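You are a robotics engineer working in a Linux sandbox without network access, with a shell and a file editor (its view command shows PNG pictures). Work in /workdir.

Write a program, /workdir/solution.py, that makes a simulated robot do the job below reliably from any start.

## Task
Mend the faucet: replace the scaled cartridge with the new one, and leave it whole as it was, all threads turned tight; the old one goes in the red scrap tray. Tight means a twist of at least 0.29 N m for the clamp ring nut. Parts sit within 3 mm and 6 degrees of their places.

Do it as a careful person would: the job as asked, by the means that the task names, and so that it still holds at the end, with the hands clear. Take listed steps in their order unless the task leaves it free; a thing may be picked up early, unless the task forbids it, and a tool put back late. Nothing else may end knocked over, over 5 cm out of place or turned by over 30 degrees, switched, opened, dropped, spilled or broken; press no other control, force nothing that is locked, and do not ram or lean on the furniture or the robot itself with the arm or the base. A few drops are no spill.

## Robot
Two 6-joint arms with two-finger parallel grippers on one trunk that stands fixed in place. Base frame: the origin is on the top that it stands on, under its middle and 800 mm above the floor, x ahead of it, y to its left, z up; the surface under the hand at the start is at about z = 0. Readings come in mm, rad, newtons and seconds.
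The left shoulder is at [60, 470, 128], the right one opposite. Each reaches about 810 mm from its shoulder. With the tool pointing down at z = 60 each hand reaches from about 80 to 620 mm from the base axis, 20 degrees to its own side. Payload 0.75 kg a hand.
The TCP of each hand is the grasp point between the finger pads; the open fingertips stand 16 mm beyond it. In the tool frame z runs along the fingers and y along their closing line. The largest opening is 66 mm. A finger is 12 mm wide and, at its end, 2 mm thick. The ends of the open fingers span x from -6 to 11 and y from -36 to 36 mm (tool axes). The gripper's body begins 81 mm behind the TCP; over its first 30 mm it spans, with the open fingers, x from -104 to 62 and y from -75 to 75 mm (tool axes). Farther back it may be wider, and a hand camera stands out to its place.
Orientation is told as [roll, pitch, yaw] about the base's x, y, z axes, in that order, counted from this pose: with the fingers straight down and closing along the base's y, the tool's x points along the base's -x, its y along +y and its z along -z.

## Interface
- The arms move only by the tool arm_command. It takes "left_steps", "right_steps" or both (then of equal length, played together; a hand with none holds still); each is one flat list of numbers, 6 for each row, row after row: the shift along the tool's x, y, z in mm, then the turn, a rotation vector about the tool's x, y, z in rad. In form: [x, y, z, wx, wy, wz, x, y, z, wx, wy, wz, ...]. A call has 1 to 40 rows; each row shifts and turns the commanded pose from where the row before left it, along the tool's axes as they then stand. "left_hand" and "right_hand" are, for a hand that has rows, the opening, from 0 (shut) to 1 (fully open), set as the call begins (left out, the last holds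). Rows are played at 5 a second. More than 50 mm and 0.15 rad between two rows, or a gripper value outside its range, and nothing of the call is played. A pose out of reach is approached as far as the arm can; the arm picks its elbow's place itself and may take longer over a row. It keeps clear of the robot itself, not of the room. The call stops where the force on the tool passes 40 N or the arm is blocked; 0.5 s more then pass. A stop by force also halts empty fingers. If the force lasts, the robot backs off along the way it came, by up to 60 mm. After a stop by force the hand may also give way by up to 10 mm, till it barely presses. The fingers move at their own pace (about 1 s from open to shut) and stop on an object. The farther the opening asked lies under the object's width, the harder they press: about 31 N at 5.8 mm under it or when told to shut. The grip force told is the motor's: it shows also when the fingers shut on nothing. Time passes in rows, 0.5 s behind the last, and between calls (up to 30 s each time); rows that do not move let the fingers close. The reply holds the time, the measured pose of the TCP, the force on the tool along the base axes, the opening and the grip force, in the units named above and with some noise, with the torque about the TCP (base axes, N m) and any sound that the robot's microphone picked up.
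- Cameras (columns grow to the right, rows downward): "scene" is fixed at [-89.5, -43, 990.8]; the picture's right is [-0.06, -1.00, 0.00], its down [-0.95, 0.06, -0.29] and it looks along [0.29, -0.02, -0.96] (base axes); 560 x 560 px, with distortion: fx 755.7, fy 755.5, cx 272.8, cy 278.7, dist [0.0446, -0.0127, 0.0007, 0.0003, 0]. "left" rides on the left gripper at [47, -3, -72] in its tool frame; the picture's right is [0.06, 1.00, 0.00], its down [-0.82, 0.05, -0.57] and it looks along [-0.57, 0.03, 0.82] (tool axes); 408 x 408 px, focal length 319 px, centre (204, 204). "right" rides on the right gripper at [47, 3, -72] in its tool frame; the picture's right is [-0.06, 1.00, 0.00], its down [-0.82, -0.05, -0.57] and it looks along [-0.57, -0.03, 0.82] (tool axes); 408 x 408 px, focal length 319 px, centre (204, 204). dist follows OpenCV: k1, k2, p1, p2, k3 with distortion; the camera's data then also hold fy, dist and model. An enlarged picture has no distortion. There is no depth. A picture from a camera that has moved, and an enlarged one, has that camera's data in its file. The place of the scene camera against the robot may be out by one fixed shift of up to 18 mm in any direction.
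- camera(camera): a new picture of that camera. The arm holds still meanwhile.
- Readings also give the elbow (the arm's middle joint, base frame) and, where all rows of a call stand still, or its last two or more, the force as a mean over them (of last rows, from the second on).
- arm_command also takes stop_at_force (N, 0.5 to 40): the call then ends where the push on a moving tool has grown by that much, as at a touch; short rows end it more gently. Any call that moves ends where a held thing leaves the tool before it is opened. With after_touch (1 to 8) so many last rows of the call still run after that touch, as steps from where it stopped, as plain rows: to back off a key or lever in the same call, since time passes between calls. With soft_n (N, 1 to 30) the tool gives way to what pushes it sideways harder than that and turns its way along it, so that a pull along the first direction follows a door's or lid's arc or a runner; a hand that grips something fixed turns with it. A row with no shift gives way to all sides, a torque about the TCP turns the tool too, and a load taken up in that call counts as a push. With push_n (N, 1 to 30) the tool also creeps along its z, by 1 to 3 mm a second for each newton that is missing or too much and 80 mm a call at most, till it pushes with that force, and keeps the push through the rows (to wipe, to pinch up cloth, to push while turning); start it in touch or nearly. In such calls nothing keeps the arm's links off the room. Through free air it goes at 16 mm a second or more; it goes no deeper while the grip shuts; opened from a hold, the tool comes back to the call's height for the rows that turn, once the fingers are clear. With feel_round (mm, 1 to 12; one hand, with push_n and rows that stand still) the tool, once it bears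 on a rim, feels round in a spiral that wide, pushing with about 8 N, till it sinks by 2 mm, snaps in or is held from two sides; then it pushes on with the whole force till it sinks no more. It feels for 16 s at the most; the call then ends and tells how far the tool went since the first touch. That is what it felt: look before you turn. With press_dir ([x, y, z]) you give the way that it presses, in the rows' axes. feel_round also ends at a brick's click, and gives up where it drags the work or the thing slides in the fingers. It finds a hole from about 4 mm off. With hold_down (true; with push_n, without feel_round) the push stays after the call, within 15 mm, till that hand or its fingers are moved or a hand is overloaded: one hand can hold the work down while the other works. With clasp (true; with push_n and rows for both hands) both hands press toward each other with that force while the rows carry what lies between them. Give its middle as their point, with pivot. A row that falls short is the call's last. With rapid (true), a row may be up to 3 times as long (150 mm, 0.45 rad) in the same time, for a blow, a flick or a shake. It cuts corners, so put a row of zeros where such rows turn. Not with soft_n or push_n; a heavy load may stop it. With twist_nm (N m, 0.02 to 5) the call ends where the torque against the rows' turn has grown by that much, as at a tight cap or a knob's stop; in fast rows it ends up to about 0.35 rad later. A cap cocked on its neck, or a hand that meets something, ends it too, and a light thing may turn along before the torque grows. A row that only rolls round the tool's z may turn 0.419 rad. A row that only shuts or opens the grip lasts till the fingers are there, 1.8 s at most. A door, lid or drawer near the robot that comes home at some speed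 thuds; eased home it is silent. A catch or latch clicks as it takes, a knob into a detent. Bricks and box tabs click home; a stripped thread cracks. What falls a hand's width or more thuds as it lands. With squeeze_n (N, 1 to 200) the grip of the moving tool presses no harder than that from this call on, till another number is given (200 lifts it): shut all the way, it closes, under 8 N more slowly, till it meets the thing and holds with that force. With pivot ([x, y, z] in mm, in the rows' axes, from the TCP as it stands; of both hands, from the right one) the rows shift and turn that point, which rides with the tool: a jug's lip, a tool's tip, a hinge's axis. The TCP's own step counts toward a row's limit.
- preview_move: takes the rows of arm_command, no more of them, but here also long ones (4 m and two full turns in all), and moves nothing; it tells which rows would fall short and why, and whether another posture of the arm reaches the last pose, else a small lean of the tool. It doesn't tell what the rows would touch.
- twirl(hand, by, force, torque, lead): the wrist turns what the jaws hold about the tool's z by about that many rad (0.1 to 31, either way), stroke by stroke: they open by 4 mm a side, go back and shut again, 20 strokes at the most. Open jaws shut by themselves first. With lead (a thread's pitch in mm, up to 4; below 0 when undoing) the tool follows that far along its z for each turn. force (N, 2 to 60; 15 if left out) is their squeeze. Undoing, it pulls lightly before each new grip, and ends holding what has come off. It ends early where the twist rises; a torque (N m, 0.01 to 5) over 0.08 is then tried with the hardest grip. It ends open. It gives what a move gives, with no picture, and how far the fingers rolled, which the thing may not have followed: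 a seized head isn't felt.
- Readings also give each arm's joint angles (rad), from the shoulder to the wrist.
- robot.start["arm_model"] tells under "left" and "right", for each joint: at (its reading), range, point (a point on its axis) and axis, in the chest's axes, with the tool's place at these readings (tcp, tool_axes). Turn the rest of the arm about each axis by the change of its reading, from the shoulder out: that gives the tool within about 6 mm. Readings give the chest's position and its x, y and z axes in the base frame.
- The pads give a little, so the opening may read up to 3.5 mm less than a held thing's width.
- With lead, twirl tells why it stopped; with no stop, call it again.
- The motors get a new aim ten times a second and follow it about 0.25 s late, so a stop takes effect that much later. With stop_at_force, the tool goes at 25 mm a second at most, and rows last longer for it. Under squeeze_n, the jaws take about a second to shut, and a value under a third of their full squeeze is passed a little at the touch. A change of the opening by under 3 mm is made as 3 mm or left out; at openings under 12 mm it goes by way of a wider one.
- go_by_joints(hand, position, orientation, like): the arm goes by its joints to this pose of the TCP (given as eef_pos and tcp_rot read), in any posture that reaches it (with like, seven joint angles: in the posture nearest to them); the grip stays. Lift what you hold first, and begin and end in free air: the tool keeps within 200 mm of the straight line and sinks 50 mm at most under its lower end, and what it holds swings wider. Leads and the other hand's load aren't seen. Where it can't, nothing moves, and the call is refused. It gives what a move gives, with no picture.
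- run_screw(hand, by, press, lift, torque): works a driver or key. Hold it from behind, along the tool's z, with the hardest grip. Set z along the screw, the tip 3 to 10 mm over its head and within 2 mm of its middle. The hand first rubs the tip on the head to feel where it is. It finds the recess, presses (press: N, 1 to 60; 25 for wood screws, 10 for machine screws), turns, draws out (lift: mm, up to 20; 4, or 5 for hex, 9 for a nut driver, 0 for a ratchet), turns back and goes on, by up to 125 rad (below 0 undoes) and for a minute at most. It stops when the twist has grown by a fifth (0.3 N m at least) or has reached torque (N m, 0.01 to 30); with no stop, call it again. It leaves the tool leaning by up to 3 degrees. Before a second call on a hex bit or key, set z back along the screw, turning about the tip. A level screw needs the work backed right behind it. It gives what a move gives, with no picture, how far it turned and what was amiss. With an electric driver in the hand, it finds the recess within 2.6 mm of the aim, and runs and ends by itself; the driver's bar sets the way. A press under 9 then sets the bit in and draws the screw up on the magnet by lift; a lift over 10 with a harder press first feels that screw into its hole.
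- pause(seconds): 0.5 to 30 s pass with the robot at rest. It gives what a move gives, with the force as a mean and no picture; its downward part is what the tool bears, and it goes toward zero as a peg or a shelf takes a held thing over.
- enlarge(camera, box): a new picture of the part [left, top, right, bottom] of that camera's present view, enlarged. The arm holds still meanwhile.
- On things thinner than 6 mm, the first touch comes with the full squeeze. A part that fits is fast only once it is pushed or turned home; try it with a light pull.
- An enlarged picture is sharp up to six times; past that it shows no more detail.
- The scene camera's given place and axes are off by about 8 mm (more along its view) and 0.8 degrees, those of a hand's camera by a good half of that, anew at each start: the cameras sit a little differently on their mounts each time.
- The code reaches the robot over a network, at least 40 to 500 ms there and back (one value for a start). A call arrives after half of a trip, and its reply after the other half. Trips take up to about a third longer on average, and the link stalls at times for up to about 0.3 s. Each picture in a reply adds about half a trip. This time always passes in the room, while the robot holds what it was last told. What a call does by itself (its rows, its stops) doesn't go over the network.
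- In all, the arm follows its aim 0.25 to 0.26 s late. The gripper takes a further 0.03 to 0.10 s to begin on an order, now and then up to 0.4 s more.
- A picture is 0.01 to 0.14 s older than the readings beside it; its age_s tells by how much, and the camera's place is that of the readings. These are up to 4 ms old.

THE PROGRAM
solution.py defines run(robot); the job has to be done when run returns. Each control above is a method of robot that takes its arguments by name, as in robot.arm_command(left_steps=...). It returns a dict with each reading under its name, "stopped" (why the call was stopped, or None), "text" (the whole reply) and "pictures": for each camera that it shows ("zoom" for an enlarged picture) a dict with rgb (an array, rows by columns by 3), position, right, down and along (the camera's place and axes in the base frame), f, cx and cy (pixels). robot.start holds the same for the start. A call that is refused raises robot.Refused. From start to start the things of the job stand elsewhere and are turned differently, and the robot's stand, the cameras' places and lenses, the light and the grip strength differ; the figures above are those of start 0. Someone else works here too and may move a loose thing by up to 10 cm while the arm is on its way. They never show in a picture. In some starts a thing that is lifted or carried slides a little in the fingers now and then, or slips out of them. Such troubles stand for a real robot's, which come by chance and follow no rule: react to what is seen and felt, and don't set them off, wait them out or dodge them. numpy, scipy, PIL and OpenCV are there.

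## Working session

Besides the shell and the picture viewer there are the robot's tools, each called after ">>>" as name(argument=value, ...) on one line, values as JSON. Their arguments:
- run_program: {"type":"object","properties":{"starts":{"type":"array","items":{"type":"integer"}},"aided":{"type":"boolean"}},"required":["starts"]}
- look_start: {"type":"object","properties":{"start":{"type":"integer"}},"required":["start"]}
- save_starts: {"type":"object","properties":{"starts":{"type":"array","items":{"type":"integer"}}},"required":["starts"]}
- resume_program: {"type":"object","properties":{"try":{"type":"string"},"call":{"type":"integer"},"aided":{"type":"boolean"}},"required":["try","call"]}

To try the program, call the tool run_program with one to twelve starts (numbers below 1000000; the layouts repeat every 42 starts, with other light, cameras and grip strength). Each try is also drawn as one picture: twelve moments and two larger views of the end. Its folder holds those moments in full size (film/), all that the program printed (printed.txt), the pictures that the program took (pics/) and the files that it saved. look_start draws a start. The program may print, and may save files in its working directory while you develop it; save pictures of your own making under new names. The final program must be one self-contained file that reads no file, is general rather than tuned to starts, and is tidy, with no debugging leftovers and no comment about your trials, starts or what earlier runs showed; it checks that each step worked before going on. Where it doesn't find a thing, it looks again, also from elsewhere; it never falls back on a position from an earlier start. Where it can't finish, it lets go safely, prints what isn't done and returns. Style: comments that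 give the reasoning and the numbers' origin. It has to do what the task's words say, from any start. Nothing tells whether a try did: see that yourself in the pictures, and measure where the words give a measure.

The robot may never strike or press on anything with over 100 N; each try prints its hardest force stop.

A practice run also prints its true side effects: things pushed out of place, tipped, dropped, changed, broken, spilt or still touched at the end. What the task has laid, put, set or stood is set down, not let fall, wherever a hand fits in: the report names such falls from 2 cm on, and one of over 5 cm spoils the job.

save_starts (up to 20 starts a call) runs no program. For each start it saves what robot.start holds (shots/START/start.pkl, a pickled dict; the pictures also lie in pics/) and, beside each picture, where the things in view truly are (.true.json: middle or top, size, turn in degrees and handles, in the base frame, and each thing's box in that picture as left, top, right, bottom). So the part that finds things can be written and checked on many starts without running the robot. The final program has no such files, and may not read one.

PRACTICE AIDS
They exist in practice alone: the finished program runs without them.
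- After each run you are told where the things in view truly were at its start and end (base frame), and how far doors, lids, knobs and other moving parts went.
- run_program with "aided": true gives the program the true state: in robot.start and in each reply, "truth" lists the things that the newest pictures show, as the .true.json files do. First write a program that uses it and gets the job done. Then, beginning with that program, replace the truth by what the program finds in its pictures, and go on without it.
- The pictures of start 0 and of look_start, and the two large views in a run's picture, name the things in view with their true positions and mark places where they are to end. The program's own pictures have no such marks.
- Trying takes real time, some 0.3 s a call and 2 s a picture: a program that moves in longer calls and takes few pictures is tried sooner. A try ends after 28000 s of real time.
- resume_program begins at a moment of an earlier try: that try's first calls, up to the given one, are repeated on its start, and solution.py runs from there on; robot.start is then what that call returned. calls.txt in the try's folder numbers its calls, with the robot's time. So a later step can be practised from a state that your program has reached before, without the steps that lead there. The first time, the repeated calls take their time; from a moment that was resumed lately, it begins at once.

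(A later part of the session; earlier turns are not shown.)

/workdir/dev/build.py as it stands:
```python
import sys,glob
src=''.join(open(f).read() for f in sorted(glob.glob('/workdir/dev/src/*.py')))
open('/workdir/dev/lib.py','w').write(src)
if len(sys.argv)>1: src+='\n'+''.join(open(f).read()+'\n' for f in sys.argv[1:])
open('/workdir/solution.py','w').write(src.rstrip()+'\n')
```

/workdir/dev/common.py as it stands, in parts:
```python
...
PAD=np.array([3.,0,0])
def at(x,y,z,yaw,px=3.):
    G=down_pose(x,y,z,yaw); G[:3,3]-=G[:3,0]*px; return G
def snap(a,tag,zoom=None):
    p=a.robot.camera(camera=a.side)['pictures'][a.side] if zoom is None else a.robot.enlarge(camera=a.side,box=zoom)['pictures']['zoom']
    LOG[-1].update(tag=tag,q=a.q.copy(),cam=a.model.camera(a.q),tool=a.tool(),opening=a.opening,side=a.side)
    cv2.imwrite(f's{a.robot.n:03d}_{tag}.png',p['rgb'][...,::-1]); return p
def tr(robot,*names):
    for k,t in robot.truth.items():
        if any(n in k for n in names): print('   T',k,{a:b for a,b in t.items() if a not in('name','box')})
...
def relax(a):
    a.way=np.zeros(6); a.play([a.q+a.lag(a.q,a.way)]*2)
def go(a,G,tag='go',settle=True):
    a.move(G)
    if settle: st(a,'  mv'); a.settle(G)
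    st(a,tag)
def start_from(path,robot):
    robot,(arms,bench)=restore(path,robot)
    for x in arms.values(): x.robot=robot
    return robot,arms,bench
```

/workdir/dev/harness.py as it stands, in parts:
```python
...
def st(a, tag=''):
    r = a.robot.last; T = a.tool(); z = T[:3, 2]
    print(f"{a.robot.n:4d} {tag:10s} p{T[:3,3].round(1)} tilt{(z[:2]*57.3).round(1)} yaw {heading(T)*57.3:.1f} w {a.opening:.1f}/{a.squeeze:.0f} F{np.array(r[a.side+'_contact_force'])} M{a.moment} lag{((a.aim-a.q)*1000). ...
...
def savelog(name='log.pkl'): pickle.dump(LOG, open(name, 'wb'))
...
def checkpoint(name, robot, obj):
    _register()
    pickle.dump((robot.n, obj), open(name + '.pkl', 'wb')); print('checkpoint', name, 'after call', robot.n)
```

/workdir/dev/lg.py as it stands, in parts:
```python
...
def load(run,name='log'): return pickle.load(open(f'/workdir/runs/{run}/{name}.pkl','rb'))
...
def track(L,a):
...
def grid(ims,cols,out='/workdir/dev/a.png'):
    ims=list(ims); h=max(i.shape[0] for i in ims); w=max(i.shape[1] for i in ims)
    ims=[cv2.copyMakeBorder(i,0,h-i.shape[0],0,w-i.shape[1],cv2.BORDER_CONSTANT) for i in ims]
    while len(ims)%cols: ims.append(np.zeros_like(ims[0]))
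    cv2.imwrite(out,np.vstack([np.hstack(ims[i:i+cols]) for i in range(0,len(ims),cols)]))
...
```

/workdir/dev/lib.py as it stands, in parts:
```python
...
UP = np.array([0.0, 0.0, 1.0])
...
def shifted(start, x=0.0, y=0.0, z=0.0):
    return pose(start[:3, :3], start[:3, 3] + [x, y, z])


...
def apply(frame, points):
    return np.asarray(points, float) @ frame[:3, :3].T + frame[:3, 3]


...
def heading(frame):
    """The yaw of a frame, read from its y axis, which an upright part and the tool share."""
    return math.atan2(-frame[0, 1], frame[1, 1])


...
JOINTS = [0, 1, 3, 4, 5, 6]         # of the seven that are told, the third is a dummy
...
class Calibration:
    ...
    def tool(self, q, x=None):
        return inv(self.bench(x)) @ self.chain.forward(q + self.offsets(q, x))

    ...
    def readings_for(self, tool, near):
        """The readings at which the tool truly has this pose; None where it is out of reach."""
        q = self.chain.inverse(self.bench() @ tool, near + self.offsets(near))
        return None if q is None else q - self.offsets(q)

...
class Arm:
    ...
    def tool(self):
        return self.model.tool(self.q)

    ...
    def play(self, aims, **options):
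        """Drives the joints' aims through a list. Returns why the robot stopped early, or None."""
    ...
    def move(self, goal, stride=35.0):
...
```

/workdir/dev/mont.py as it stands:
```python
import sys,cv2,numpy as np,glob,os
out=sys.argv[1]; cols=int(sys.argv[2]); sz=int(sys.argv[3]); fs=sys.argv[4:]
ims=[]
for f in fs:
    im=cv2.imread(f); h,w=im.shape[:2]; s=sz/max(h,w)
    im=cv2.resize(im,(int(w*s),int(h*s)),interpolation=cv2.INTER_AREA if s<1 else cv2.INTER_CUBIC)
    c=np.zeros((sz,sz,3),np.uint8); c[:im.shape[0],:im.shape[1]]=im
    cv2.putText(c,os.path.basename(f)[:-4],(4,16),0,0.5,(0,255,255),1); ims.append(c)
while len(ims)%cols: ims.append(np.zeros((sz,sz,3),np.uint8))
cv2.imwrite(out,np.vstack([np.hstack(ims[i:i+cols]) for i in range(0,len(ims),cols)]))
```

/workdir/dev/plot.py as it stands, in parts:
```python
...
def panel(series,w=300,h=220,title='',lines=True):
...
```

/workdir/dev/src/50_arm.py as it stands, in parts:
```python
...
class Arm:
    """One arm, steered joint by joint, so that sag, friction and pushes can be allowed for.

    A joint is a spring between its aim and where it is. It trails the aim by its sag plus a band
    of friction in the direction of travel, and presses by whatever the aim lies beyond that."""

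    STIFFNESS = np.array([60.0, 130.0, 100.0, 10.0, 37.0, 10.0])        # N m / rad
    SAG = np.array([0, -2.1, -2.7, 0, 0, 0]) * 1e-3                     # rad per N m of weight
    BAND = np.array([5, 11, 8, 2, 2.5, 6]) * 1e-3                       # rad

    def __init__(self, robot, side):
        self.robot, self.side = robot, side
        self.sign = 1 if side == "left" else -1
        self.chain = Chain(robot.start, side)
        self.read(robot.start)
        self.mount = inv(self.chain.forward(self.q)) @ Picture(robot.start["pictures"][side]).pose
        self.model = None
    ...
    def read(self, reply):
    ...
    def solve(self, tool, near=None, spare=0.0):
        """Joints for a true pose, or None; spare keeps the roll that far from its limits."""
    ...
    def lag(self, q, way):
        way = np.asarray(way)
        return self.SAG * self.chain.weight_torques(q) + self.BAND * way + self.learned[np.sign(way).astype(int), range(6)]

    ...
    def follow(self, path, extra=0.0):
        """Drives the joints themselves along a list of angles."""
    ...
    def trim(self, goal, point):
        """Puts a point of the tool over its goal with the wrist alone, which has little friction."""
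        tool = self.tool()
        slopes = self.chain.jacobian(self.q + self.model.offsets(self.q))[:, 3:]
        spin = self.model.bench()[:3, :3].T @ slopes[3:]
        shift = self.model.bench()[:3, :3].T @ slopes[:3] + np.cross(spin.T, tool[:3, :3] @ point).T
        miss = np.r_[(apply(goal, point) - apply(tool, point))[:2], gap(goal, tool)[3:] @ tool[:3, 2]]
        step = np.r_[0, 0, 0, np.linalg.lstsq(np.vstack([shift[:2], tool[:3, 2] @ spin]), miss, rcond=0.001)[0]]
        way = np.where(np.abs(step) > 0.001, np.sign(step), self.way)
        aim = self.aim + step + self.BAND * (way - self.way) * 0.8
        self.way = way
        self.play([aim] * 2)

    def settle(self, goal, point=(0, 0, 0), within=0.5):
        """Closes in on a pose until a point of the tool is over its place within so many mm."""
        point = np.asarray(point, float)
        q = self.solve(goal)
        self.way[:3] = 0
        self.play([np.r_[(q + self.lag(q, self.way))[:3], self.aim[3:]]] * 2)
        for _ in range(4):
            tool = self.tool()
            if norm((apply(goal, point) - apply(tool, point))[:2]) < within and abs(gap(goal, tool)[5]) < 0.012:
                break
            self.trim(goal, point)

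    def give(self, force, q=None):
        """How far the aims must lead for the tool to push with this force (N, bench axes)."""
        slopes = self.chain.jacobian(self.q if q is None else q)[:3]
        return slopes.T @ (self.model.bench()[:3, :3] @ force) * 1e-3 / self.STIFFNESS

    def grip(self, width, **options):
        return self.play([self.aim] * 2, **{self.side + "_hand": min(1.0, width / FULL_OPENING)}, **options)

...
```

View /workdir/dev/m0.png

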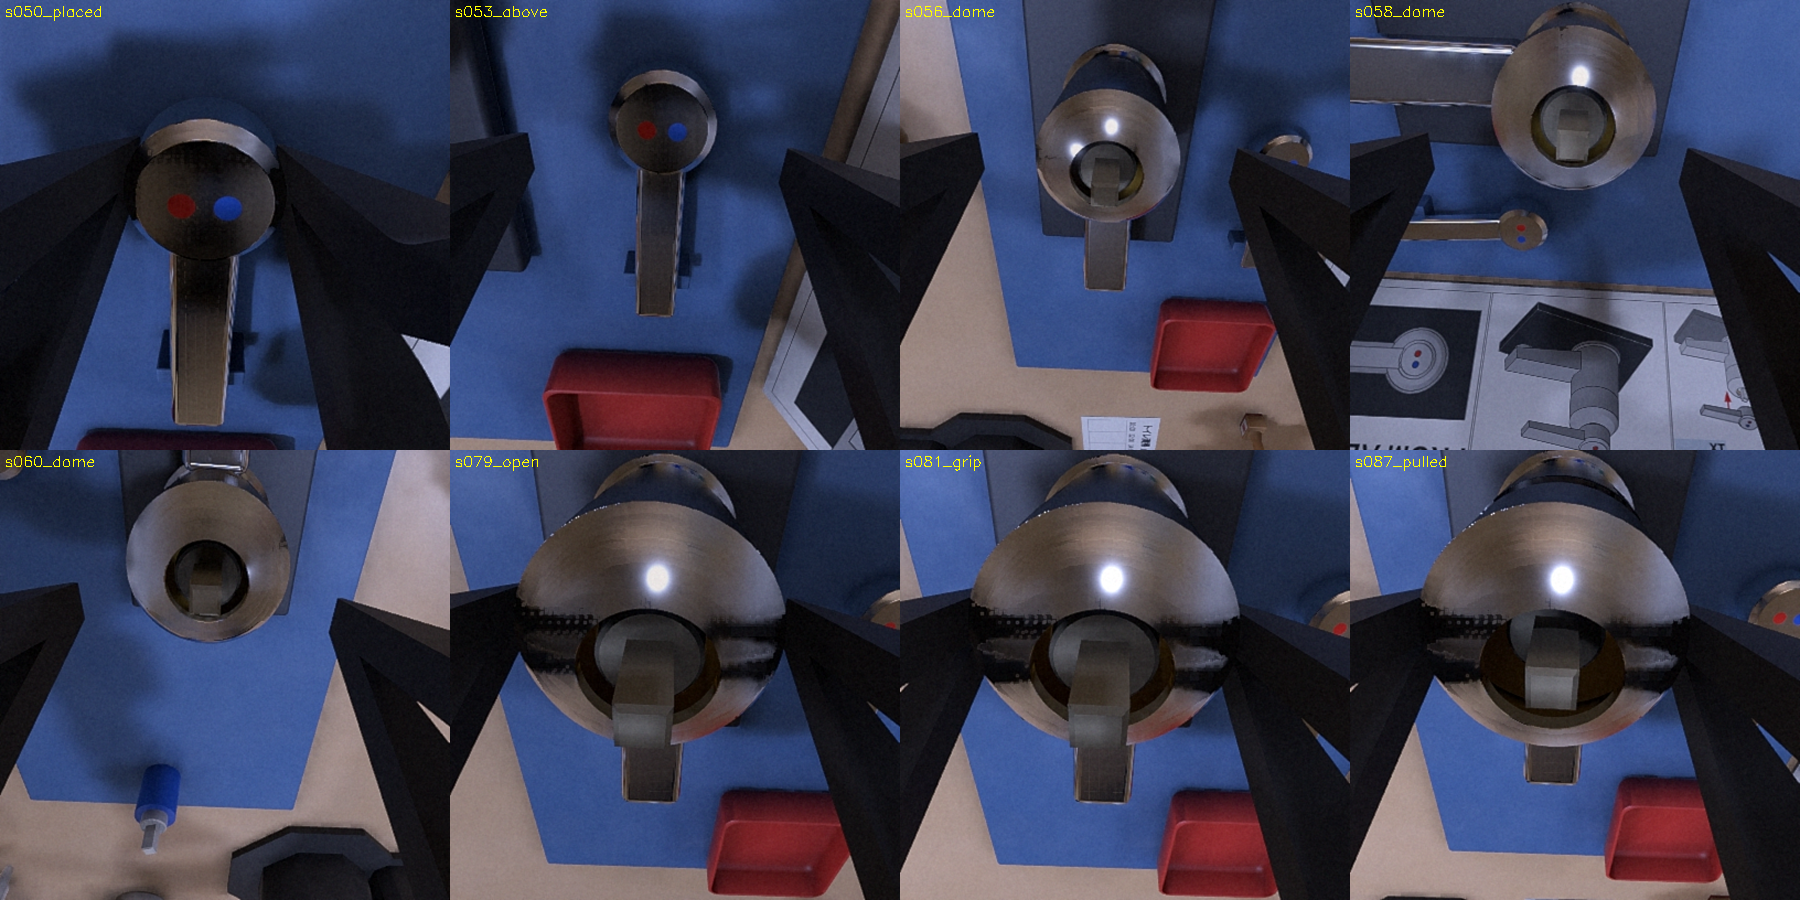

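```bash
cd /workdir/dev; cat > x.py <<'EOF'
from lg import *
L=load('010_start2')+load('012_start2'); a=load('010_start2','c0')[1][0]['left']
O=track(L,a)
i=lambda v:(v*1000).round().astype(int)
for p,o in zip(O,O[1:]):
    if 40<=o['n']<=45 or 61<=o['n']<=78: print(o['n'],'daim',i(o['aim']-p['aim']),'dq',i(o['q']-p['q']),'lag',i(o['aim']-o['q']),a.model.tool(o['q'])[:3,3], 'j',o['j'][3:5])
EOF
python3 x.py
```

```text
40 daim [   0   49  423    0 -458    2] dq [  -1   52  399    0 -451   -3] lag [-3 -4 -6  3 -3 -2] [111.1  -31.39  39.51] j [0.06 1.29]
41 daim [  5 -13  -7   0   0   0] dq [ 0  0 -1  4  2 -1] lag [  1 -17 -13  -1  -6  -1] [110.2  -31.56  39.46] j [0.06 1.29]
42 daim [ 0  0  0  8 -6 16] dq [  0  -3   5  -2 -10  14] lag [  1 -15 -18   8  -1   1] [110.87 -32.1   39.41] j [0.06 1.29]
43 daim [  0   0   0   6  -2 -18] dq [ 0  1 -3 13  2 -7] lag [  1 -16 -15   2  -6 -10] [108.85 -33.63  39.66] j [0.07 1.29]
44 daim [  0   0   0 -10   0  -1] dq [ 0  0  0 -4 -4 -5] lag [  1 -16 -14  -4  -1  -6] [110.04 -33.97  39.63] j [0.07 1.28]
45 daim [ 0  0  0 -2  8 13] dq [-1 -1  2 -8  2  8] lag [  2 -15 -17   2   5  -1] [111.17 -32.2   39.61] j [0.06 1.29]
61 daim [    5    20   -31    -1    12 -3152] dq [    2     1   -17    -2    13 -3140] lag [  5  -7 -17   1  -3 -12] [ -1.5   -0.38 164.01] j [0.06 1.47]
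62 daim [-5  8 -4  0  0  0] dq [ 0  7 -2 -1 -2 -4] lag [ -1  -5 -18   2   0  -8] [ -1.02  -1.47 161.8 ] j [0.06 1.46]
63 daim [ 0  0  0 -5 -9 12] dq [ 1  1 -1 -1 -8  1] lag [ -1  -6 -17  -2  -2   3] [ -0.44  -3.3  161.74] j [0.06 1.46]
64 daim [ 0  0  0 -3  1  3] dq [ 0  1 -2 -5  0  6] lag [ -1  -7 -15   0  -1   0] [  0.66  -3.41 162.01] j [0.06 1.46]
65 daim [  0   0   0   6   7 -13] dq [ 0  2 -1  1 12  0] lag [ -2  -9 -14   5  -6 -13] [ -0.21  -1.69 161.55] j [0.06 1.47]
66 daim [  0   0   0   1 -11  -3] dq [  0   0   1   5 -13  -1] lag [ -2  -9 -14   1  -3 -14] [ -0.26  -4.4  161.54] j [0.06 1.45]
67 daim [ -5  33  79   1 -81   0] dq [ -1  29  73   2 -83  -6] lag [-5 -5 -8  1  0 -8] [ -0.56  -3.16 127.11] j [0.06 1.37]
68 daim [  5 -15  -4   0   0   0] dq [ 0  0  0 -1  0  0] lag [ -1 -20 -12   1   0  -8] [ -0.46  -3.27 127.12] j [0.06 1.37]
69 daim [ 0  0  0 -6  1 13] dq [0 0 0 0 0 0] lag [ -1 -20 -11  -4   0   4] [ -0.46  -3.27 127.22] j [0.06 1.37]
70 daim [ 0  0  0 -3  1  3] dq [ 0 -1  1 -4  6  5] lag [  0 -19 -12  -3  -5   2] [ -0.03  -1.67 127.36] j [0.06 1.38]
71 daim [  0   0   0   5  -6 -12] dq [  1   0   0   0 -13   0] lag [ -1 -19 -12   2   1 -10] [  0.42  -4.21 127.4 ] j [0.06 1.36]
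72 daim [ 0  0  0  0 10 -1] dq [ 0 -2  2  0  7  0] lag [ -1 -17 -14   3   5 -11] [ -0.05  -2.29 127.58] j [0.06 1.37]
73 daim [  0  34  55   3 -76  -3] dq [  0  20  47   2 -70  -1] lag [ -1  -4  -7   4  -1 -12] [ -0.28  -3.16 104.84] j [0.06 1.3 ]
74 daim [  0 -13  -3   0   0   0] dq [0 0 1 4 1 0] lag [ -1 -17 -11   0  -2 -12] [ -0.98  -2.83 104.59] j [0.07 1.3 ]
75 daim [ 0  0  0 -8 -2  0] dq [ 0 -2  2 -9 -9  0] lag [ -1 -15 -13   2   4 -12] [  1.2   -3.3  104.73] j [0.06 1.29]
76 daim [ 0  0  0  9  7 -1] dq [0 0 0 8 8 0] lag [  0 -16 -13   2   4 -12] [ -0.67  -2.33 104.61] j [0.06 1.3 ]
77 daim [ 0  0  0 -5 -8 -1] dq [ 0  0 -1 -1  0 -8] lag [ -1 -16 -13  -2  -4  -5] [ -0.58  -2.54 104.72] j [0.06 1.3 ]
78 daim [ 0  0  0 -2 -3 17] dq [  0   0   0  -2 -11   9] lag [  0 -16 -13  -3   3   2] [  0.58  -4.37 104.77] j [0.06 1.29]
```

```bash
cd /workdir; cat > dev/e2.py <<'EOF'
def run(robot):
    robot,arms,bench=start_from('010_start2/c0',robot)
    a=arms['left']; nat=-math.pi/2; R=[]
    try:
        a.move(at(0,0,180,nat)); relax(a); relax(a); a0=a.aim.copy()
        for j in (4,3):
            for d in list(range(0,30,2))+list(range(30,-10,-2))+list(range(-10,30,2))+list(range(30,-1,-2)):
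                a.play([a0+np.eye(6)[j]*d/1000]*2); r=robot.last
                R.append((j,d,a.q-a0,np.array(r['left_joint angles'])[JOINTS]-a0,np.array(r['left_moment'])))
        pickle.dump(R,open('R.pkl','wb'))
    finally: savelog()
EOF
python3 dev/build.py dev/harness.py dev/common.py dev/e2.py; python3 -c "import solution"
```

```text
(no output)
```

>>> resume_program(try="010_start2", call=17)

```text
start 2: the program ran to its end; ended at 184 s after 145 calls; force stops 0; side effects: none; picture: runs/013_start2/film.png
truly, at the start (base frame, mm): new cartridge middle [238.0, 282.0, 46.0], turned 109.0 degrees; dome cover middle [200.0, 50.0, 102.0], turned -90.0 degrees; faucet handle middle [200.0, 16.0, 136.0], turned -90.0 degrees; scrap top [300.0, -180.0, 13.0], turned -90.0 degrees; faucet body middle [200.0, 22.0, 52.0], turned -90.0 degrees; red scrap tray middle [300.0, -180.0, 23.0], turned -90.0 degrees; blue work board middle [240.0, 40.0, 13.0], turned -90.0 degrees; faucet leaflet middle [483.0, 40.0, 133.0], turned -90.0 degrees; measuring jug middle [470.0, 370.0, 73.0], turned 140.0 degrees; glass cleaner spray trigger middle [463.0, 515.0, 225.0], turned to -0.0 degrees (shut 0.0, open 20.0); new toilet roll middle [510.0, -270.0, 57.0], turned 0.0 degrees; glass cleaner spray middle [500.0, 515.0, 135.0], turned 0.0 degrees; mug middle [300.0, 570.0, 48.0], turned 0.0 degrees
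truly, at the end (base frame, mm): new cartridge middle [238.0, 282.0, 46.0], turned 109.0 degrees; dome cover middle [200.0, 50.0, 102.0], turned -90.0 degrees; faucet handle middle [200.0, 16.0, 136.0], turned -90.0 degrees; scrap top [300.0, -180.0, 13.0], turned -90.0 degrees; faucet body middle [200.0, 22.0, 52.0], turned -90.0 degrees; blue work board middle [240.0, 40.0, 13.0], turned -90.0 degrees; faucet leaflet middle [483.0, 40.0, 133.0], turned -90.0 degrees; red scrap tray middle [300.0, -180.0, 23.0], turned -90.0 degrees; check stamp middle [400.0, -360.0, 35.0], turned -90.0 degrees; cleaning check card middle [230.0, -440.0, 0.0], turned -88.0 degrees; new toilet roll middle [510.0, -270.0, 57.0], turned 0.0 degrees; ink pad middle [414.0, -525.0, 7.0], turned 0.0 degrees; measuring jug middle [470.0, 370.0, 73.0], turned 140.0 degrees
truly, parts that move: glass cleaner spray trigger turns from 0 (shut) to 20 (open) degrees: -0 at the start, -0 to -0 on the way, -0 at the end
```

```bash
cd /workdir; cat > dev/x.py <<'EOF'
import sys; sys.path.insert(0,'dev')
import pickle,numpy as np,plot
R=pickle.load(open('runs/013_start2/R.pkl','rb'))
P=[]
for j in (4,3):
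    r=[x for x in R if x[0]==j]; d=np.array([x[1] for x in r]); q=np.array([x[2] for x in r])*1000; J=np.array([x[3] for x in r])*1000
    P.append(plot.panel([(d[s],q[s,j]) for s in (slice(0,16),slice(15,36),slice(35,56),slice(55,None))],500,400,f'q{j} vs aim'))
    n=np.arange(len(d))
    P.append(plot.panel([(n,q[:,j]-d),(n,J[:,j]-d),(n,q[:,7-j])],500,400,'q-aim, j-aim, other'))
    P.append(plot.panel([(n,q[:,k]-q[0,k]) for k in (0,1,2,5)],500,400,'0,1,2,5'))
plot.grid(P,3)
EOF
python3 dev/x.py
```

```text
(no output)
```

View /workdir/dev/a.png

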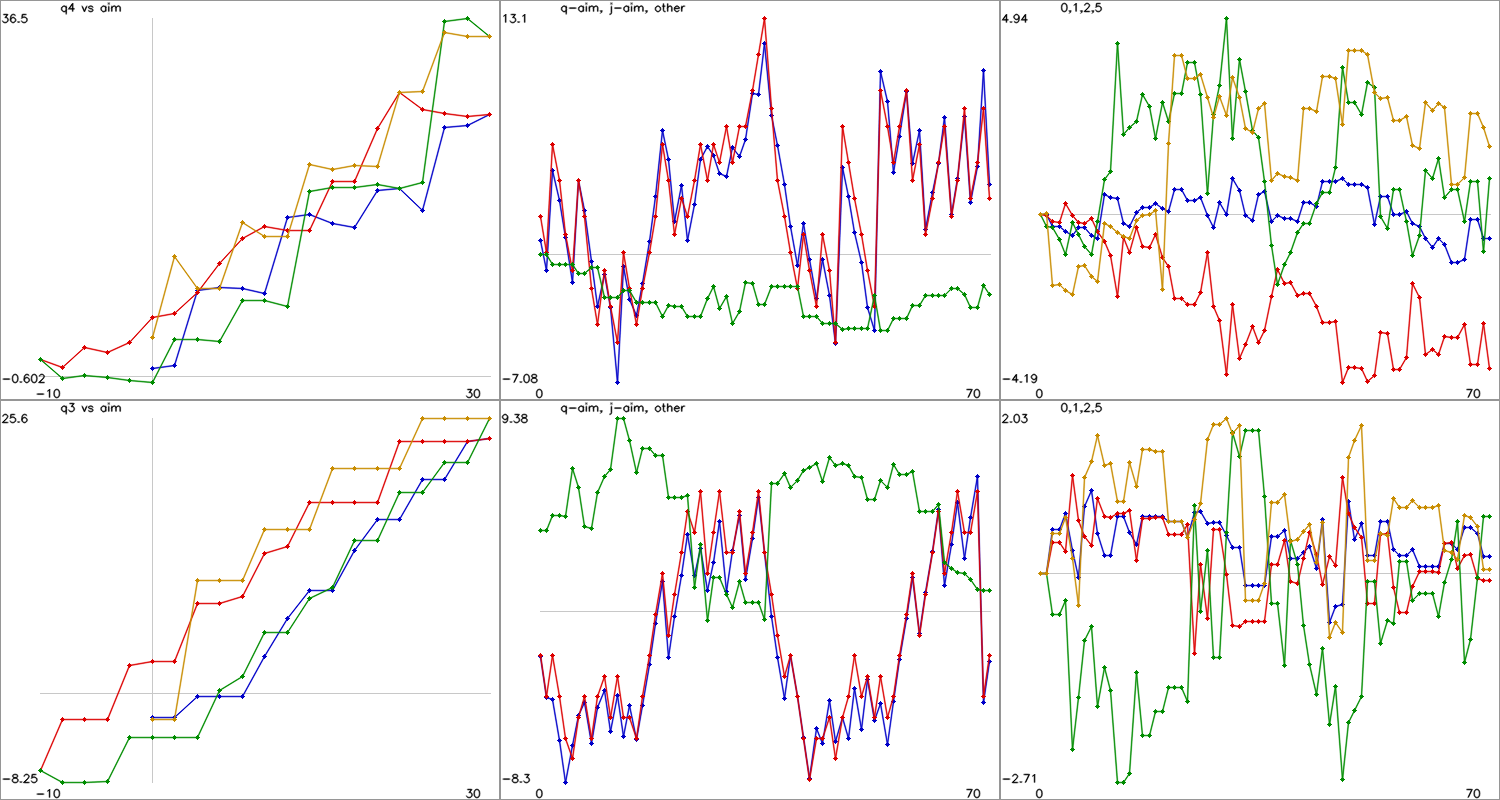

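```bash
cd /workdir; python3 - <<'EOF'
p='dev/src/50_arm.py'; s=open(p).read()
s=s.replace("BAND = np.array([5, 11, 8, 2, 2.5, 6])","BAND = np.array([4.5, 11, 9, 3, 2.5, 6])")
s=s.replace("""        way = np.where(np.abs(step) > 0.001, np.sign(step), self.way)
        aim = self.aim + step + self.BAND * (way - self.way) * 0.8
""","""        step[np.abs(step) < [1, 1, 1, 0.0015, 0.0015, 0.008]] = 0
        way = np.where(step != 0, np.sign(step), self.way)
        aim = self.aim + 0.6 * (step + self.BAND * (way - self.way))
""")
s=s.replace("within=0.5","within=0.7").replace("for _ in range(4):\n            tool = self.tool()","for _ in range(6):\n            tool = self.tool()").replace("< 0.012:","< 0.015:")
s=s.replace("""    def grip(self""","""    def slide(self, goal, most, stride=3.0):
        \"\"\"Goes straight up or down to a pose in short steps, pushing harder where it sticks.

        Returns whether it got there with no more than `most` N.\"\"\"
        height, force = self.tool()[2, 3], 0.0
        sense = np.sign(goal[2, 3] - height)
        while sense * (goal[2, 3] - height) > 0.8:
            ahead = shifted(goal, z=-sense * max(0.0, sense * (goal[2, 3] - height) - stride))
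            q = self.solve(ahead)
            self.way = np.clip((self.solve(shifted(ahead, z=sense)) - q) / 0.0005, -1, 1)
            self.play([q + self.lag(q, self.way) + self.give(UP * sense * force)] * 2)
            gained, height = sense * (self.tool()[2, 3] - height), self.tool()[2, 3]
            DEBUG(self, 'slide%.0f' % force)
            if gained > 0.7:
                force = max(0.0, force - 0.4 * max(0.0, gained - 2))        # the arm gives 0.4 N / mm
            elif force >= most:
                return False
            else:
                force = min(most, force + 1.5 + 0.25 * force)
        return True

    def grip(self""")
open(p,'w').write(s)
EOF
cat >> dev/common.py <<'EOF'
DEBUG=st
def spin(a,G0,yaw0,dyaw,rise=0.,extra=0.,step=0.13,px=3.,lift=0.):
    n=int(abs(dyaw)/step)+1; path=[]; q=a.q
    for k in range(1,n+1):
        G=at(G0[0],G0[1],G0[2]+rise*k/n,yaw0+dyaw*k/n,px); q=a.model.readings_for(G,q); path.append(q)
    a.follow(path,a.give(UP*lift))
EOF
cat > dev/e2.py <<'EOF'
def run(robot):
    robot,arms,bench=start_from('012_start2/c4',robot)
    a=arms['left']; nat=-math.pi/2
    try:
        a.slide(at(0,-1,130,nat),15); go(a,at(0,0,175,nat),settle=False); snap(a,'lifted')
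        go(a,at(110,60,175,nat),settle=False); go(a,at(110,60,40,nat),settle=False)
        a.slide(at(110,60,20,nat),3); relax(a); a.grip(66); st(a,'open'); go(a,at(110,60,85,nat),settle=False); snap(a,'domepark'); tr(robot,'dome')
        go(a,at(110,60,170,nat),settle=False)
        for x,y,z,yaw in [(0,60,140,nat),(0,0,160,0),(0,0,160,nat)]:
            go(a,at(x,y,z,yaw),settle=False); snap(a,'nut')
        y0=nat-1.2
        go(a,at(0,0,160,y0),settle=False); go(a,at(0,0,107,y0)); snap(a,'open')
        checkpoint('c5',robot,(arms,bench))
        a.grip(0); st(a,'grip'); snap(a,'grip')
        for k in range(12):
            a.play([a.aim+np.eye(6)[5]*0.02]*2); st(a,'roll')
        snap(a,'rolled'); tr(robot,'nut','body')
        checkpoint('c6',robot,(arms,bench))
    finally: savelog()
EOF
python3 dev/build.py dev/harness.py dev/common.py dev/e2.py; python3 -c "import solution"
```

```text
(no output)
```

>>> resume_program(try="012_start2", call=87, aided=true)

```text
start 2: the program ran to its end; ended at 170 s after 50 calls; force stops 0; side effects: mt nut is still touched; picture: runs/014_start2/film.png
truly, at the start (base frame, mm): new cartridge middle [238.0, 282.0, 46.0], turned 109.0 degrees; dome cover middle [200.0, 50.0, 102.0], turned -90.0 degrees; faucet handle middle [200.0, 16.0, 136.0], turned -90.0 degrees; scrap top [300.0, -180.0, 13.0], turned -90.0 degrees; faucet body middle [200.0, 22.0, 52.0], turned -90.0 degrees; red scrap tray middle [300.0, -180.0, 23.0], turned -90.0 degrees; blue work board middle [240.0, 40.0, 13.0], turned -90.0 degrees; faucet leaflet middle [483.0, 40.0, 133.0], turned -90.0 degrees; measuring jug middle [470.0, 370.0, 73.0], turned 140.0 degrees; glass cleaner spray trigger middle [463.0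, 515.0, 225.0], turned to -0.0 degrees (shut 0.0, open 20.0); new toilet roll middle [510.0, -270.0, 57.0], turned 0.0 degrees; glass cleaner spray middle [500.0, 515.0, 135.0], turned 0.0 degrees; mug middle [300.0, 570.0, 48.0], turned 0.0 degrees
truly, at the end (base frame, mm): new cartridge middle [238.0, 282.0, 46.0], turned 109.0 degrees; clamp ring nut middle [200.0, 50.0, 98.0], turned -77.0 degrees; dome cover middle [311.0, 111.0, 27.0], turned -90.0 degrees; faucet handle middle [310.0, -14.0, 23.0], turned -90.0 degrees; scaled cartridge middle [200.0, 48.0, 98.0], turned -90.0 degrees; scrap top [300.0, -180.0, 13.0], turned -90.0 degrees; faucet body middle [200.0, 21.0, 52.0], turned -90.0 degrees; blue work board middle [240.0, 40.0, 13.0], turned -90.0 degrees; red scrap tray middle [300.0, -180.0, 23.0], turned -90.0 degrees; faucet leaflet middle [483.0, 40.0, 133.0], turned -90.0 degrees; check stamp middle [400.0, -360.0, 35.0], turned -90.0 degrees; cleaning check card middle [230.0, -440.0, 0.0], turned -88.0 degrees; new toilet roll middle [510.0, -270.0, 57.0], turned 0.0 degrees; ink pad middle [414.0, -525.0, 7.0], turned 0.0 degrees; measuring jug middle [470.0, 370.0, 73.0], turned 140.0 degrees
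truly, parts that move: glass cleaner spray trigger turns from 0 (shut) to 20 (open) degrees: -0 at the start, -0 to -0 on the way, -0 at the end
 -26  -6   2   1 -13]  
 117   mv       p[ -0.8  -0.8 107.4] tilt[0.2 0.1] yaw -158.9 w 65.5/0 F[ 0.8 -0.8  4.4] M[0.12 0.   0.01] lag[  5  -3  -4   4  -5 -10]  
 121 go         p[ -2.5  -1.2 107.2] tilt[-0.3 -0.1] yaw -158.9 w 65.5/0 F[ 2.6 -4.5  1. ] M[ 0.1  -0.05 -0.03] lag[  3 -15  -8   7  -1  -6]  
checkpoint c5 after call 122
 123 grip       p[ -3.   -1.2 107.2] tilt[-0.4 -0.1] yaw -158.9 w 48.0/32 F[ 2.1 -5.1  1.2] M[ 0.26 -0.06 -0.05] lag[  3 -15  -9   6   0  -7]  
 125 roll       p[ -3.   -1.2 107.1] tilt[-0.4 -0.1] yaw -158.5 w 48.0/33 F[ 3.2 -6.6  1.2] M[ 0.51  0.11 -0.32] lag[  3 -15  -9   6   1   7]  
 126 roll       p[ -2.9  -1.3 107.1] tilt[-0.4 -0.1] yaw -157.2 w 48.0/33 F[ 4.1 -7.2  1.8] M[ 0.52  0.12 -0.31] lag[  3 -15  -9   5   1   4]  
 127 roll       p[ -2.9  -1.3 107.1] tilt[-0.4 -0.2] yaw -156.2 w 48.0/32 F[ 2.7 -4.7  0.8] M[ 0.52  0.11 -0.29] lag[  3 -14 -10   5   2   7]  
 128 roll       p[ -2.9  -1.3 107.1] tilt[-0.4 -0.2] yaw -155.0 w 48.0/33 F[ 3.7 -6.9  1.6] M[ 0.55  0.12 -0.25] lag[  3 -14 -10   5   2   6]  
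 129 roll       p[ -2.9  -1.4 107.1] tilt[-0.4 -0.2] yaw -153.9 w 48.0/33 F[ 4.1 -6.9  2.4] M[ 0.48  0.09 -0.22] lag[  3 -14 -10   5   3   7]  
 130 roll       p[ -2.9  -1.4 107.1] tilt[-0.3 -0.2] yaw -152.6 w 48.0/33 F[ 3.6 -6.7  2.2] M[ 0.52  0.11 -0.25] lag[  3 -14 -10   6   2   4]  
 131 roll       p[ -2.8  -1.5 107.1] tilt[-0.4 -0.3] yaw -151.6 w 48.0/33 F[ 1.1 -0.8 -1. ] M[ 0.16 -0.17 -0.22] lag[  3 -13 -11   4   5   7]  
 132 roll       p[ -2.8  -1.5 107.1] tilt[-0.4 -0.3] yaw -150.0 w 48.0/33 F[ 0.3  1.  -0.6] M[-0.24  0.08 -0.15] lag[  4 -13 -11   4   5   0]  
 133 roll       p[ -2.8  -1.6 107.1] tilt[-0.3 -0.2] yaw -149.2 w 48.0/33 F[ 1.7 -4.9 -0.2] M[-0.14 -0.1  -0.15] lag[  3 -14  -9   5   3   5]  
 134 roll       p[ -2.8  -1.6 107.1] tilt[-0.4 -0.2] yaw -148.1 w 48.0/33 F[-1.3  4.9  0. ] M[-0.5  -0.19 -0.15] lag[  3 -15  -9   5   2   7]  
 135 roll       p[ -2.7  -1.6 107.1] tilt[-0.4 -0.3] yaw -146.8 w 48.0/32 F[-0.2  1.3  0.5] M[-0.5  -0.16 -0.14] lag[  3 -14 -10   4   4   4]  
 136 roll       p[ -2.7  -1.7 107. ] tilt[-0.4 -0.3] yaw -145.7 w 48.0/33 F[ 1.2  1.7 -0.2] M[-0.28 -0.12 -0.11] lag[  4 -15  -9   4   3   6]  
   T clamp ring nut {'centre': [200.0, 50.0, 98.0], 'size': [49.0, 49.0, 22.0], 'yaw': -77.0, 'tilt': 0, 'foot_top_z': [87.0, 109.0]}
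   T faucet body {'centre': [200.0, 21.0, 52.0], 'size': [167.0, 100.0, 85.0], 'yaw': -90.0, 'tilt': 0, 'foot_top_z': [9.0, 94.0]}
checkpoint c6 after call 137
```

```bash
cd /workdir; d=$(ls -d runs/* | tail -1); head -n -19 $d/printed.txt | cut -c1-170; python3 dev/mont.py dev/m0.png 4 450 $d/s[0-9]*.png
```

```text
  88 slide0     p[ -0.4  -4.8 119.3] tilt[ 0.2 -0.3] yaw -89.6 w 53.5/32 F[-1.2  1.7 -4.5] M[-0.11 -0.03  0.15] lag[ -2 -19 -24   3   5 -14]  
  89 slide0     p[ -0.6  -4.  122. ] tilt[0.1 0. ] yaw -89.7 w 53.5/33 F[ 0.4 -0.1 -4.8] M[-0.04 -0.04  0.09] lag[ -2 -22 -29   2   7 -12]  
  90 slide0     p[ -0.3  -4.3 124. ] tilt[0.1 0. ] yaw -89.7 w 53.5/33 F[-0.4 -1.  -4.8] M[-0.09 -0.06  0.03] lag[ -1 -24 -28   2   8 -12]  
  91 slide0     p[ -0.4  -4.2 124.9] tilt[0.1 0. ] yaw -89.7 w 53.5/33 F[ 0.3 -0.7 -4.3] M[-0.12 -0.01  0.08] lag[ -1 -24 -31   2  12 -12]  
  92 slide0     p[ -0.5  -4.2 127.5] tilt[0.1 0. ] yaw -89.6 w 53.5/33 F[-0.3 -1.5 -4.8] M[-0.11  0.    0.06] lag[ -1 -23 -28   2   7 -13]  
  93 slide0     p[ -0.4  -4.  129.6] tilt[0.1 0.1] yaw -89.7 w 53.5/33 F[-0.6 -0.2 -5.3] M[-0.09 -0.05  0.04] lag[ -1 -23 -27   3   6 -11]  
  94 go         p[ -0.3  -4.3 174.3] tilt[-0.1  0.3] yaw -90.0 w 53.5/33 F[ 0.   0.3 -4.3] M[-0.06 -0.09  0.09] lag[ -1 -31 -17   1  -2 -12]  
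  96 go         p[111.8  56.5 175.6] tilt[0.1 0. ] yaw -89.6 w 53.5/33 F[-6.   6.6 -3.9] M[-0.01 -0.11  0.14] lag[ -3  -6 -15   3   0 -17]  
  97 go         p[109.6  59.9  40.5] tilt[-0.1  0.3] yaw -90.2 w 53.5/33 F[-0.1 -1.9  3.2] M[0.11 0.05 0.08] lag[ -1   1 -11   3  -6  -8]  
  98 slide0     p[110.2  58.5  37.8] tilt[ 0.1 -0.2] yaw -90.2 w 53.5/33 F[ 1.  -0.9  2.5] M[ 0.13  0.02 -0.14] lag[  3   4 -16  -1   4   3]  
  99 slide0     p[110.4  58.   35.3] tilt[ 0.2 -0.2] yaw -90.2 w 53.5/34 F[ 0.3 -1.1  2.8] M[ 0.09  0.01 -0.09] lag[  2   3 -14   1   4   2]  
 100 slide0     p[110.7  57.5  32.3] tilt[ 0.1 -0.2] yaw -90.1 w 53.5/33 F[ 0.5 -0.3  2.8] M[ 0.1   0.01 -0.11] lag[  2   1 -11   0   3   1]  
 101 slide0     p[110.2  58.2  29. ] tilt[ 0.1 -0.1] yaw -90.1 w 53.5/33 F[0.  1.  4.8] M[ 0.05 -0.04 -0.11] lag[  2   1 -13   0   3   2]  
 102 slide0     p[110.2  58.1  28.9] tilt[ 0.  -0.2] yaw -90.1 w 53.5/33 F[-0.1  0.3 11.1] M[ 0.12 -0.12 -0.09] lag[  3   7 -11  -2  -4   4]  
 103 slide2     p[110.2  58.1  28.9] tilt[ 0.1 -0.2] yaw -90.1 w 53.5/33 F[-2.9  4.4 11.5] M[ 0.05 -0.13 -0.14] lag[ 2 13 -8 -2 -3  1]  
 104 slide3     p[110.3  58.   28.8] tilt[ 0.1 -0.1] yaw -90.1 w 53.5/33 F[-4.2  4.2 15. ] M[-0.23 -0.11 -0.02] lag[ 2 16 -2 -2 -5  0]  
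 106 open       p[109.9  58.4  27.6] tilt[ 0.1 -0.2] yaw -90.0 w 65.5/0 F[ 3.4 -6.  -0.1] M[ 0.09  0.04 -0.1 ] lag[  0 -14 -15  -2   7   0]  
 107 go         p[110.   58.7  83.2] tilt[0.2 0.1] yaw -89.4 w 65.5/0 F[ 0.1  1.4 -4.1] M[-0.07 -0.08 -0.08] lag[  1 -23 -31   3  11  -7]  
   T dome cover {'centre': [311.0, 111.0, 27.0], 'size': [55.0, 55.0, 36.0], 'yaw': -90.0, 'tilt': 0, 'foot_top_z': [9.0, 45.0]}
 109 go         p[111.   57.4 170.6] tilt[ 0.1 -0.1] yaw -90.0 w 65.5/0 F[-0.3  0.5 -4. ] M[-0.07 -0.12  0.11] lag[  2 -23 -24   0   6  -9]  
 110 go         p[ -1.6  56.  141.1] tilt[ 0.3 -0.1] yaw -90.1 w 65.5/0 F[ 4.3 -8.3  1.5] M[ 0.11  0.02 -0.09] lag[ -2 -20  -7   3  -2  -2]  
 112 go         p[  3.1   0.8 160.1] tilt[-0.1  0.2] yaw 0.2 w 65.5/0 F[-2.6  9.4 -2.8] M[ 0.04  0.06 -0.08] lag[  4  -2 -23   0   1  -1]  
 114 go         p[  0.5  -2.6 160.5] tilt[0.  0.5] yaw -89.8 w 65.5/0 F[-1.   5.1 -1.9] M[-0.01  0.01  0.09] lag[  3  -6 -16   3  -7 -16]  
 116 go         p[ -0.6  -1.6 159.2] tilt[ 0.2 -0.1] yaw -158.6 w 65.5/0 F[  5.2 -11.2   2.6] M[ 0.14 -0.03  0.08] lag[  6 -26  -6   2   1 -13]  
```

View /workdir/dev/m0.png

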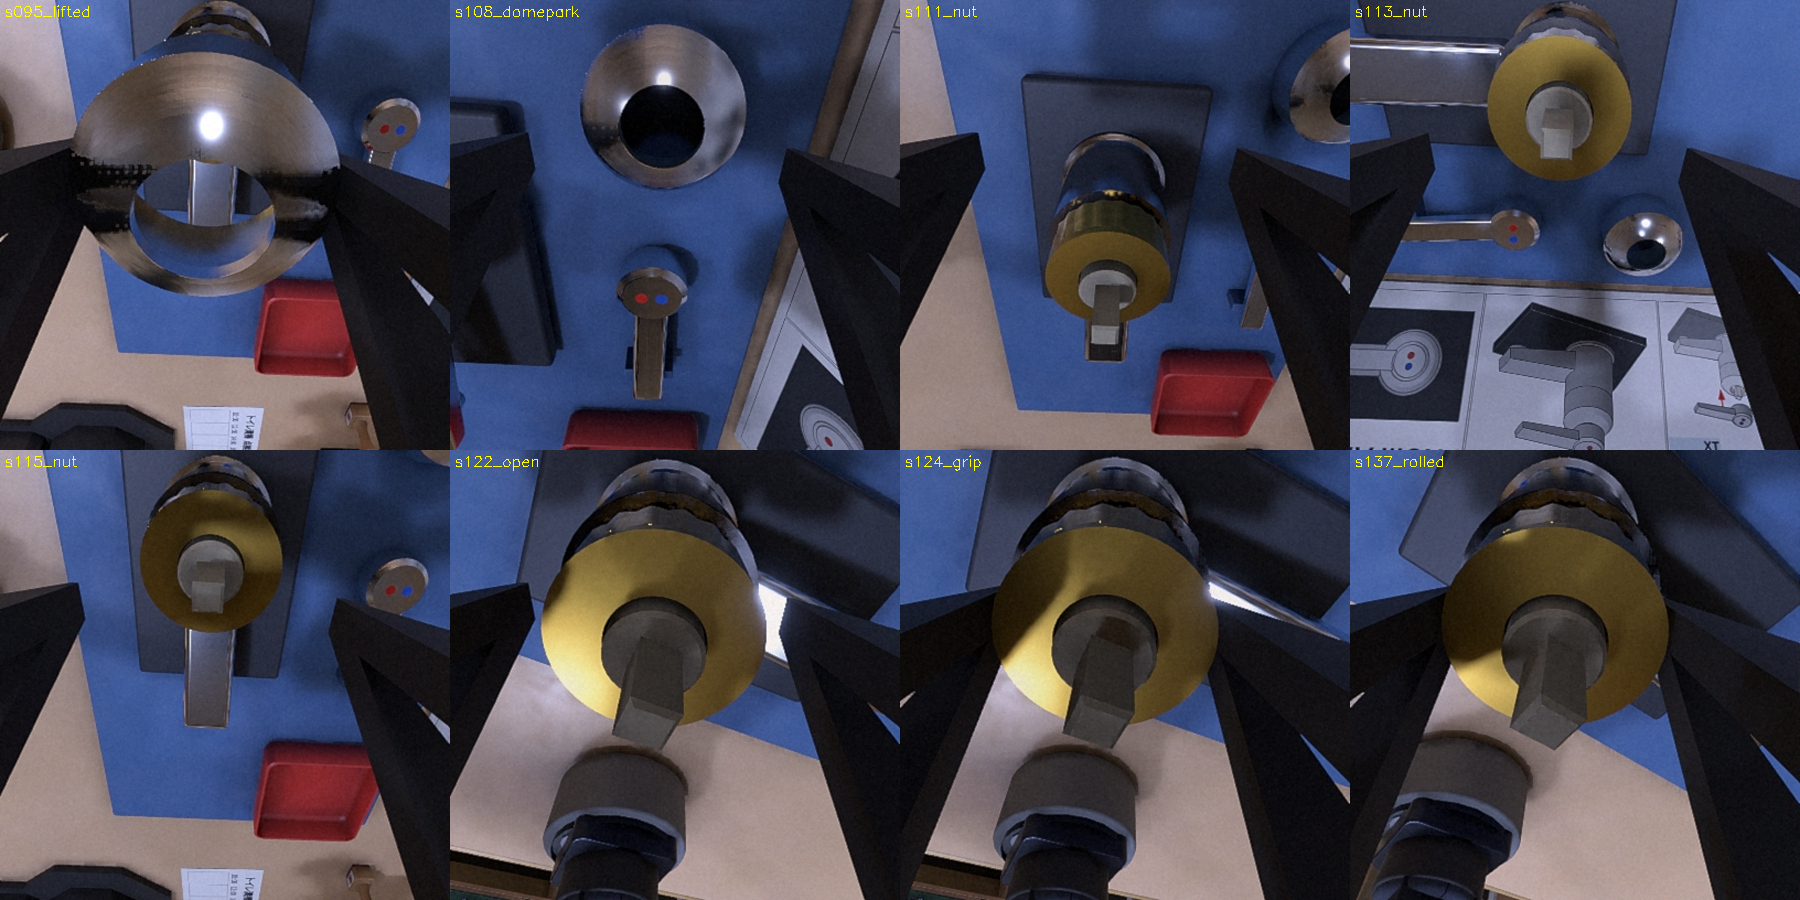

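```bash
cd /workdir; cat > dev/e2.py <<'EOF'
def run(robot):
    robot,arms,bench=start_from('014_start2/c6',robot)
    a=arms['left']; nat=-math.pi/2
    try:
        c=apply(a.tool(),PAD); print(c)
        total=0.23; yaw=heading(a.tool()); zg=a.tool()[2,3]
        for stroke in range(4):
            while a.q[5]<2.1:
                z=a.tool()[2,3]
                spin(a,(0,0,z+0.5),yaw,0.7,lift=2.0); yaw+=0.7; total+=0.7; st(a,f'{total:.2f}')
                if a.tool()[2,3]>zg+9: break
            snap(a,'stroke'); t=robot.truth['clamp ring nut']; print('   nut',t['centre'],t['yaw'],t['tilt'],t['foot_top_z'])
            if a.tool()[2,3]>zg+9: break
            checkpoint(f'c7_{stroke}',robot,(arms,bench))
            relax(a); a.grip(60); z=a.tool()[2,3]
            spin(a,(0,0,z),yaw,-4.9,step=0.3); yaw-=4.9; go(a,at(0,0,z,yaw)); a.grip(0); st(a,'grip'); zg=a.tool()[2,3]
        checkpoint('c7',robot,(arms,bench))
    finally: savelog()
EOF
python3 dev/build.py dev/harness.py dev/common.py dev/e2.py; python3 -c "import solution"
```

```text
(no output)
```

>>> resume_program(try="014_start2", call=137, aided=true)

```text
start 2: the program ran to its end; ended at 315 s after 72 calls; force stops 0; side effects: mt nut is still touched; picture: runs/015_start2/film.png
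truly, at the start (base frame, mm): new cartridge middle [238.0, 282.0, 46.0], turned 109.0 degrees; dome cover middle [200.0, 50.0, 102.0], turned -90.0 degrees; faucet handle middle [200.0, 16.0, 136.0], turned -90.0 degrees; scrap top [300.0, -180.0, 13.0], turned -90.0 degrees; faucet body middle [200.0, 22.0, 52.0], turned -90.0 degrees; red scrap tray middle [300.0, -180.0, 23.0], turned -90.0 degrees; blue work board middle [240.0, 40.0, 13.0], turned -90.0 degrees; faucet leaflet middle [483.0, 40.0, 133.0], turned -90.0 degrees; measuring jug middle [470.0, 370.0, 73.0], turned 140.0 degrees; glass cleaner spray trigger middle [463.0, 515.0, 225.0], turned to -0.0 degrees (shut 0.0, open 20.0); new toilet roll middle [510.0, -270.0, 57.0], turned 0.0 degrees; glass cleaner spray middle [500.0, 515.0, 135.0], turned 0.0 degrees; mug middle [300.0, 570.0, 48.0], turned 0.0 degrees
truly, at the end (base frame, mm): new cartridge middle [238.0, 282.0, 46.0], turned 109.0 degrees; clamp ring nut middle [200.0, 50.0, 102.0], turned -114.0 degrees; dome cover middle [311.0, 111.0, 27.0], turned -90.0 degrees; faucet handle middle [310.0, -14.0, 23.0], turned -90.0 degrees; scaled cartridge middle [200.0, 48.0, 98.0], turned -90.0 degrees; scrap top [300.0, -180.0, 13.0], turned -90.0 degrees; faucet body middle [200.0, 21.0, 52.0], turned -90.0 degrees; blue work board middle [240.0, 40.0, 13.0], turned -90.0 degrees; red scrap tray middle [300.0, -180.0, 23.0], turned -90.0 degrees; faucet leaflet middle [483.0, 40.0, 133.0], turned -90.0 degrees; check stamp middle [400.0, -360.0, 35.0], turned -90.0 degrees; cleaning check card middle [230.0, -440.0, 0.0], turned -88.0 degrees; new toilet roll middle [510.0, -270.0, 57.0], turned 0.0 degrees; ink pad middle [414.0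, -525.0, 7.0], turned 0.0 degrees; measuring jug middle [470.0, 370.0, 73.0], turned 140.0 degrees
truly, parts that move: glass cleaner spray trigger turns from 0 (shut) to 20 (open) degrees: -0 at the start, -0 to -0 on the way, -0 at the end
   3  -7   1]  
 174 12.13      p[  1.2  -1.1 110.7] tilt[-0.2  0.4] yaw -25.6 w 48.0/32 F[-1.4  4.7 -6.8] M[-0.23  0.12 -0.13] lag[  0 -34 -26  -2 -11   3]  
 175 12.83      p[  1.6   0.1 110.8] tilt[-0.2  0.3] yaw 14.5 w 48.0/33 F[ 1.7 -8.2 -0.1] M[ 0.02  0.07 -0.17] lag[ -6 -37  -3  -3 -12   4]  
 176 13.53      p[  1.    1.3 111.1] tilt[-0.2 -0.1] yaw 54.8 w 48.0/32 F[  5.2 -12.4   1.2] M[ 0.4   0.33 -0.16] lag[ -4 -34  -5  -5  -4   1]  
   nut [200.0, 50.0, 101.0] -35.0 0 [90.0, 112.0]
checkpoint c7_2 after call 177
 182   mv       p[ -2.3   0.7 110.1] tilt[-0.1 -0.2] yaw 134.2 w 60.0/0 F[ 3.1 -9.7  0. ] M[ 0.12 -0.03  0.08] lag[ -4 -28  -2   1   1 -16]  
 189 go         p[ -2.1   1.1 111.5] tilt[-0.1 -0. ] yaw 133.9 w 60.0/0 F[ 0.  -0.5 -0.1] M[ 0.17 -0.02  0.11] lag[  0 -17  -3   2  -7  -9]  
 190 grip       p[ -1.9   1.4 111.5] tilt[-0.2 -0. ] yaw 134.0 w 48.5/33 F[ 1.  -2.4  2.1] M[0.28 0.   0.02] lag[  2 -16  -5  -1  -7  -9]  
 191 14.23      p[ -2.7   0.1 111.9] tilt[ 0.  -0.2] yaw 174.0 w 48.5/33 F[ -3.6  11.3 -17.6] M[-0.21  0.14 -0.12] lag[  4 -30 -31  -2   2   6]  
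 192 14.93      p[ -1.9  -1.4 112.1] tilt[-0.2  0.7] yaw -145.5 w 48.5/34 F[-4.7 14.6 -5.7] M[-0.48 -0.17 -0.15] lag[  4 -17 -18  -1 -11  -1]  
 193 15.63      p[ -1.   -2.2 112.9] tilt[0.1 0.4] yaw -105.5 w 48.5/33 F[ -1.1   3.8 -10.4] M[ 0.06  0.26 -0.11] lag[  1 -33 -26   3 -11  -3]  
 194 16.33      p[  0.6  -2.3 112.8] tilt[-0.2  0.1] yaw -65.6 w 48.5/32 F[ -4.3   9.7 -15.3] M[-0.15 -0.05 -0.18] lag[ -4 -33 -30   4  -5   4]  
 195 17.03      p[  1.8  -1.2 113.1] tilt[-0.3  0.4] yaw -25.5 w 48.5/33 F[ 2.2 -6.7 -2.9] M[ 0.03  0.11 -0.16] lag[ -4 -36  -4  -3 -13   2]  
 196 17.73      p[  2.    0.4 113.3] tilt[-0.4  0.5] yaw 14.7 w 48.5/33 F[  1.7 -10.3  -2.9] M[ 0.35  0.12 -0.21] lag[ -5 -39   1  -3 -17   1]  
 197 18.43      p[  1.2   1.5 113.7] tilt[-0.3  0.4] yaw 54.9 w 48.5/33 F[ 2.1 -9.6 -1.9] M[ 0.32  0.1  -0.21] lag[ -5 -39   2  -3 -15  -1]  
   nut [200.0, 50.0, 102.0] -114.0 0 [91.0, 113.0]
checkpoint c7_3 after call 198
 203   mv       p[ -1.9   0.7 115. ] tilt[-0.2 -0.1] yaw 134.3 w 59.5/0 F[ 1.7 -3.6 -1.1] M[-0.08  0.03  0.08] lag[ -3 -29   3   0  -6 -15]  
 208 go         p[ -2.5   1.7 115.2] tilt[-0.2  0.1] yaw 134.1 w 59.5/0 F[-0.4  0.6 -1.1] M[-0.16  0.02  0.02] lag[  0 -17  -4  -3  -1 -12]  
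 209 grip       p[ -2.6   2.7 115.1] tilt[-0.4  0.4] yaw 134.0 w 48.0/33 F[-2.   2.7  0.1] M[-0.14  0.17  0.03] lag[  1 -17  -5  -4  -4  -9]  
checkpoint c7 after call 209
```

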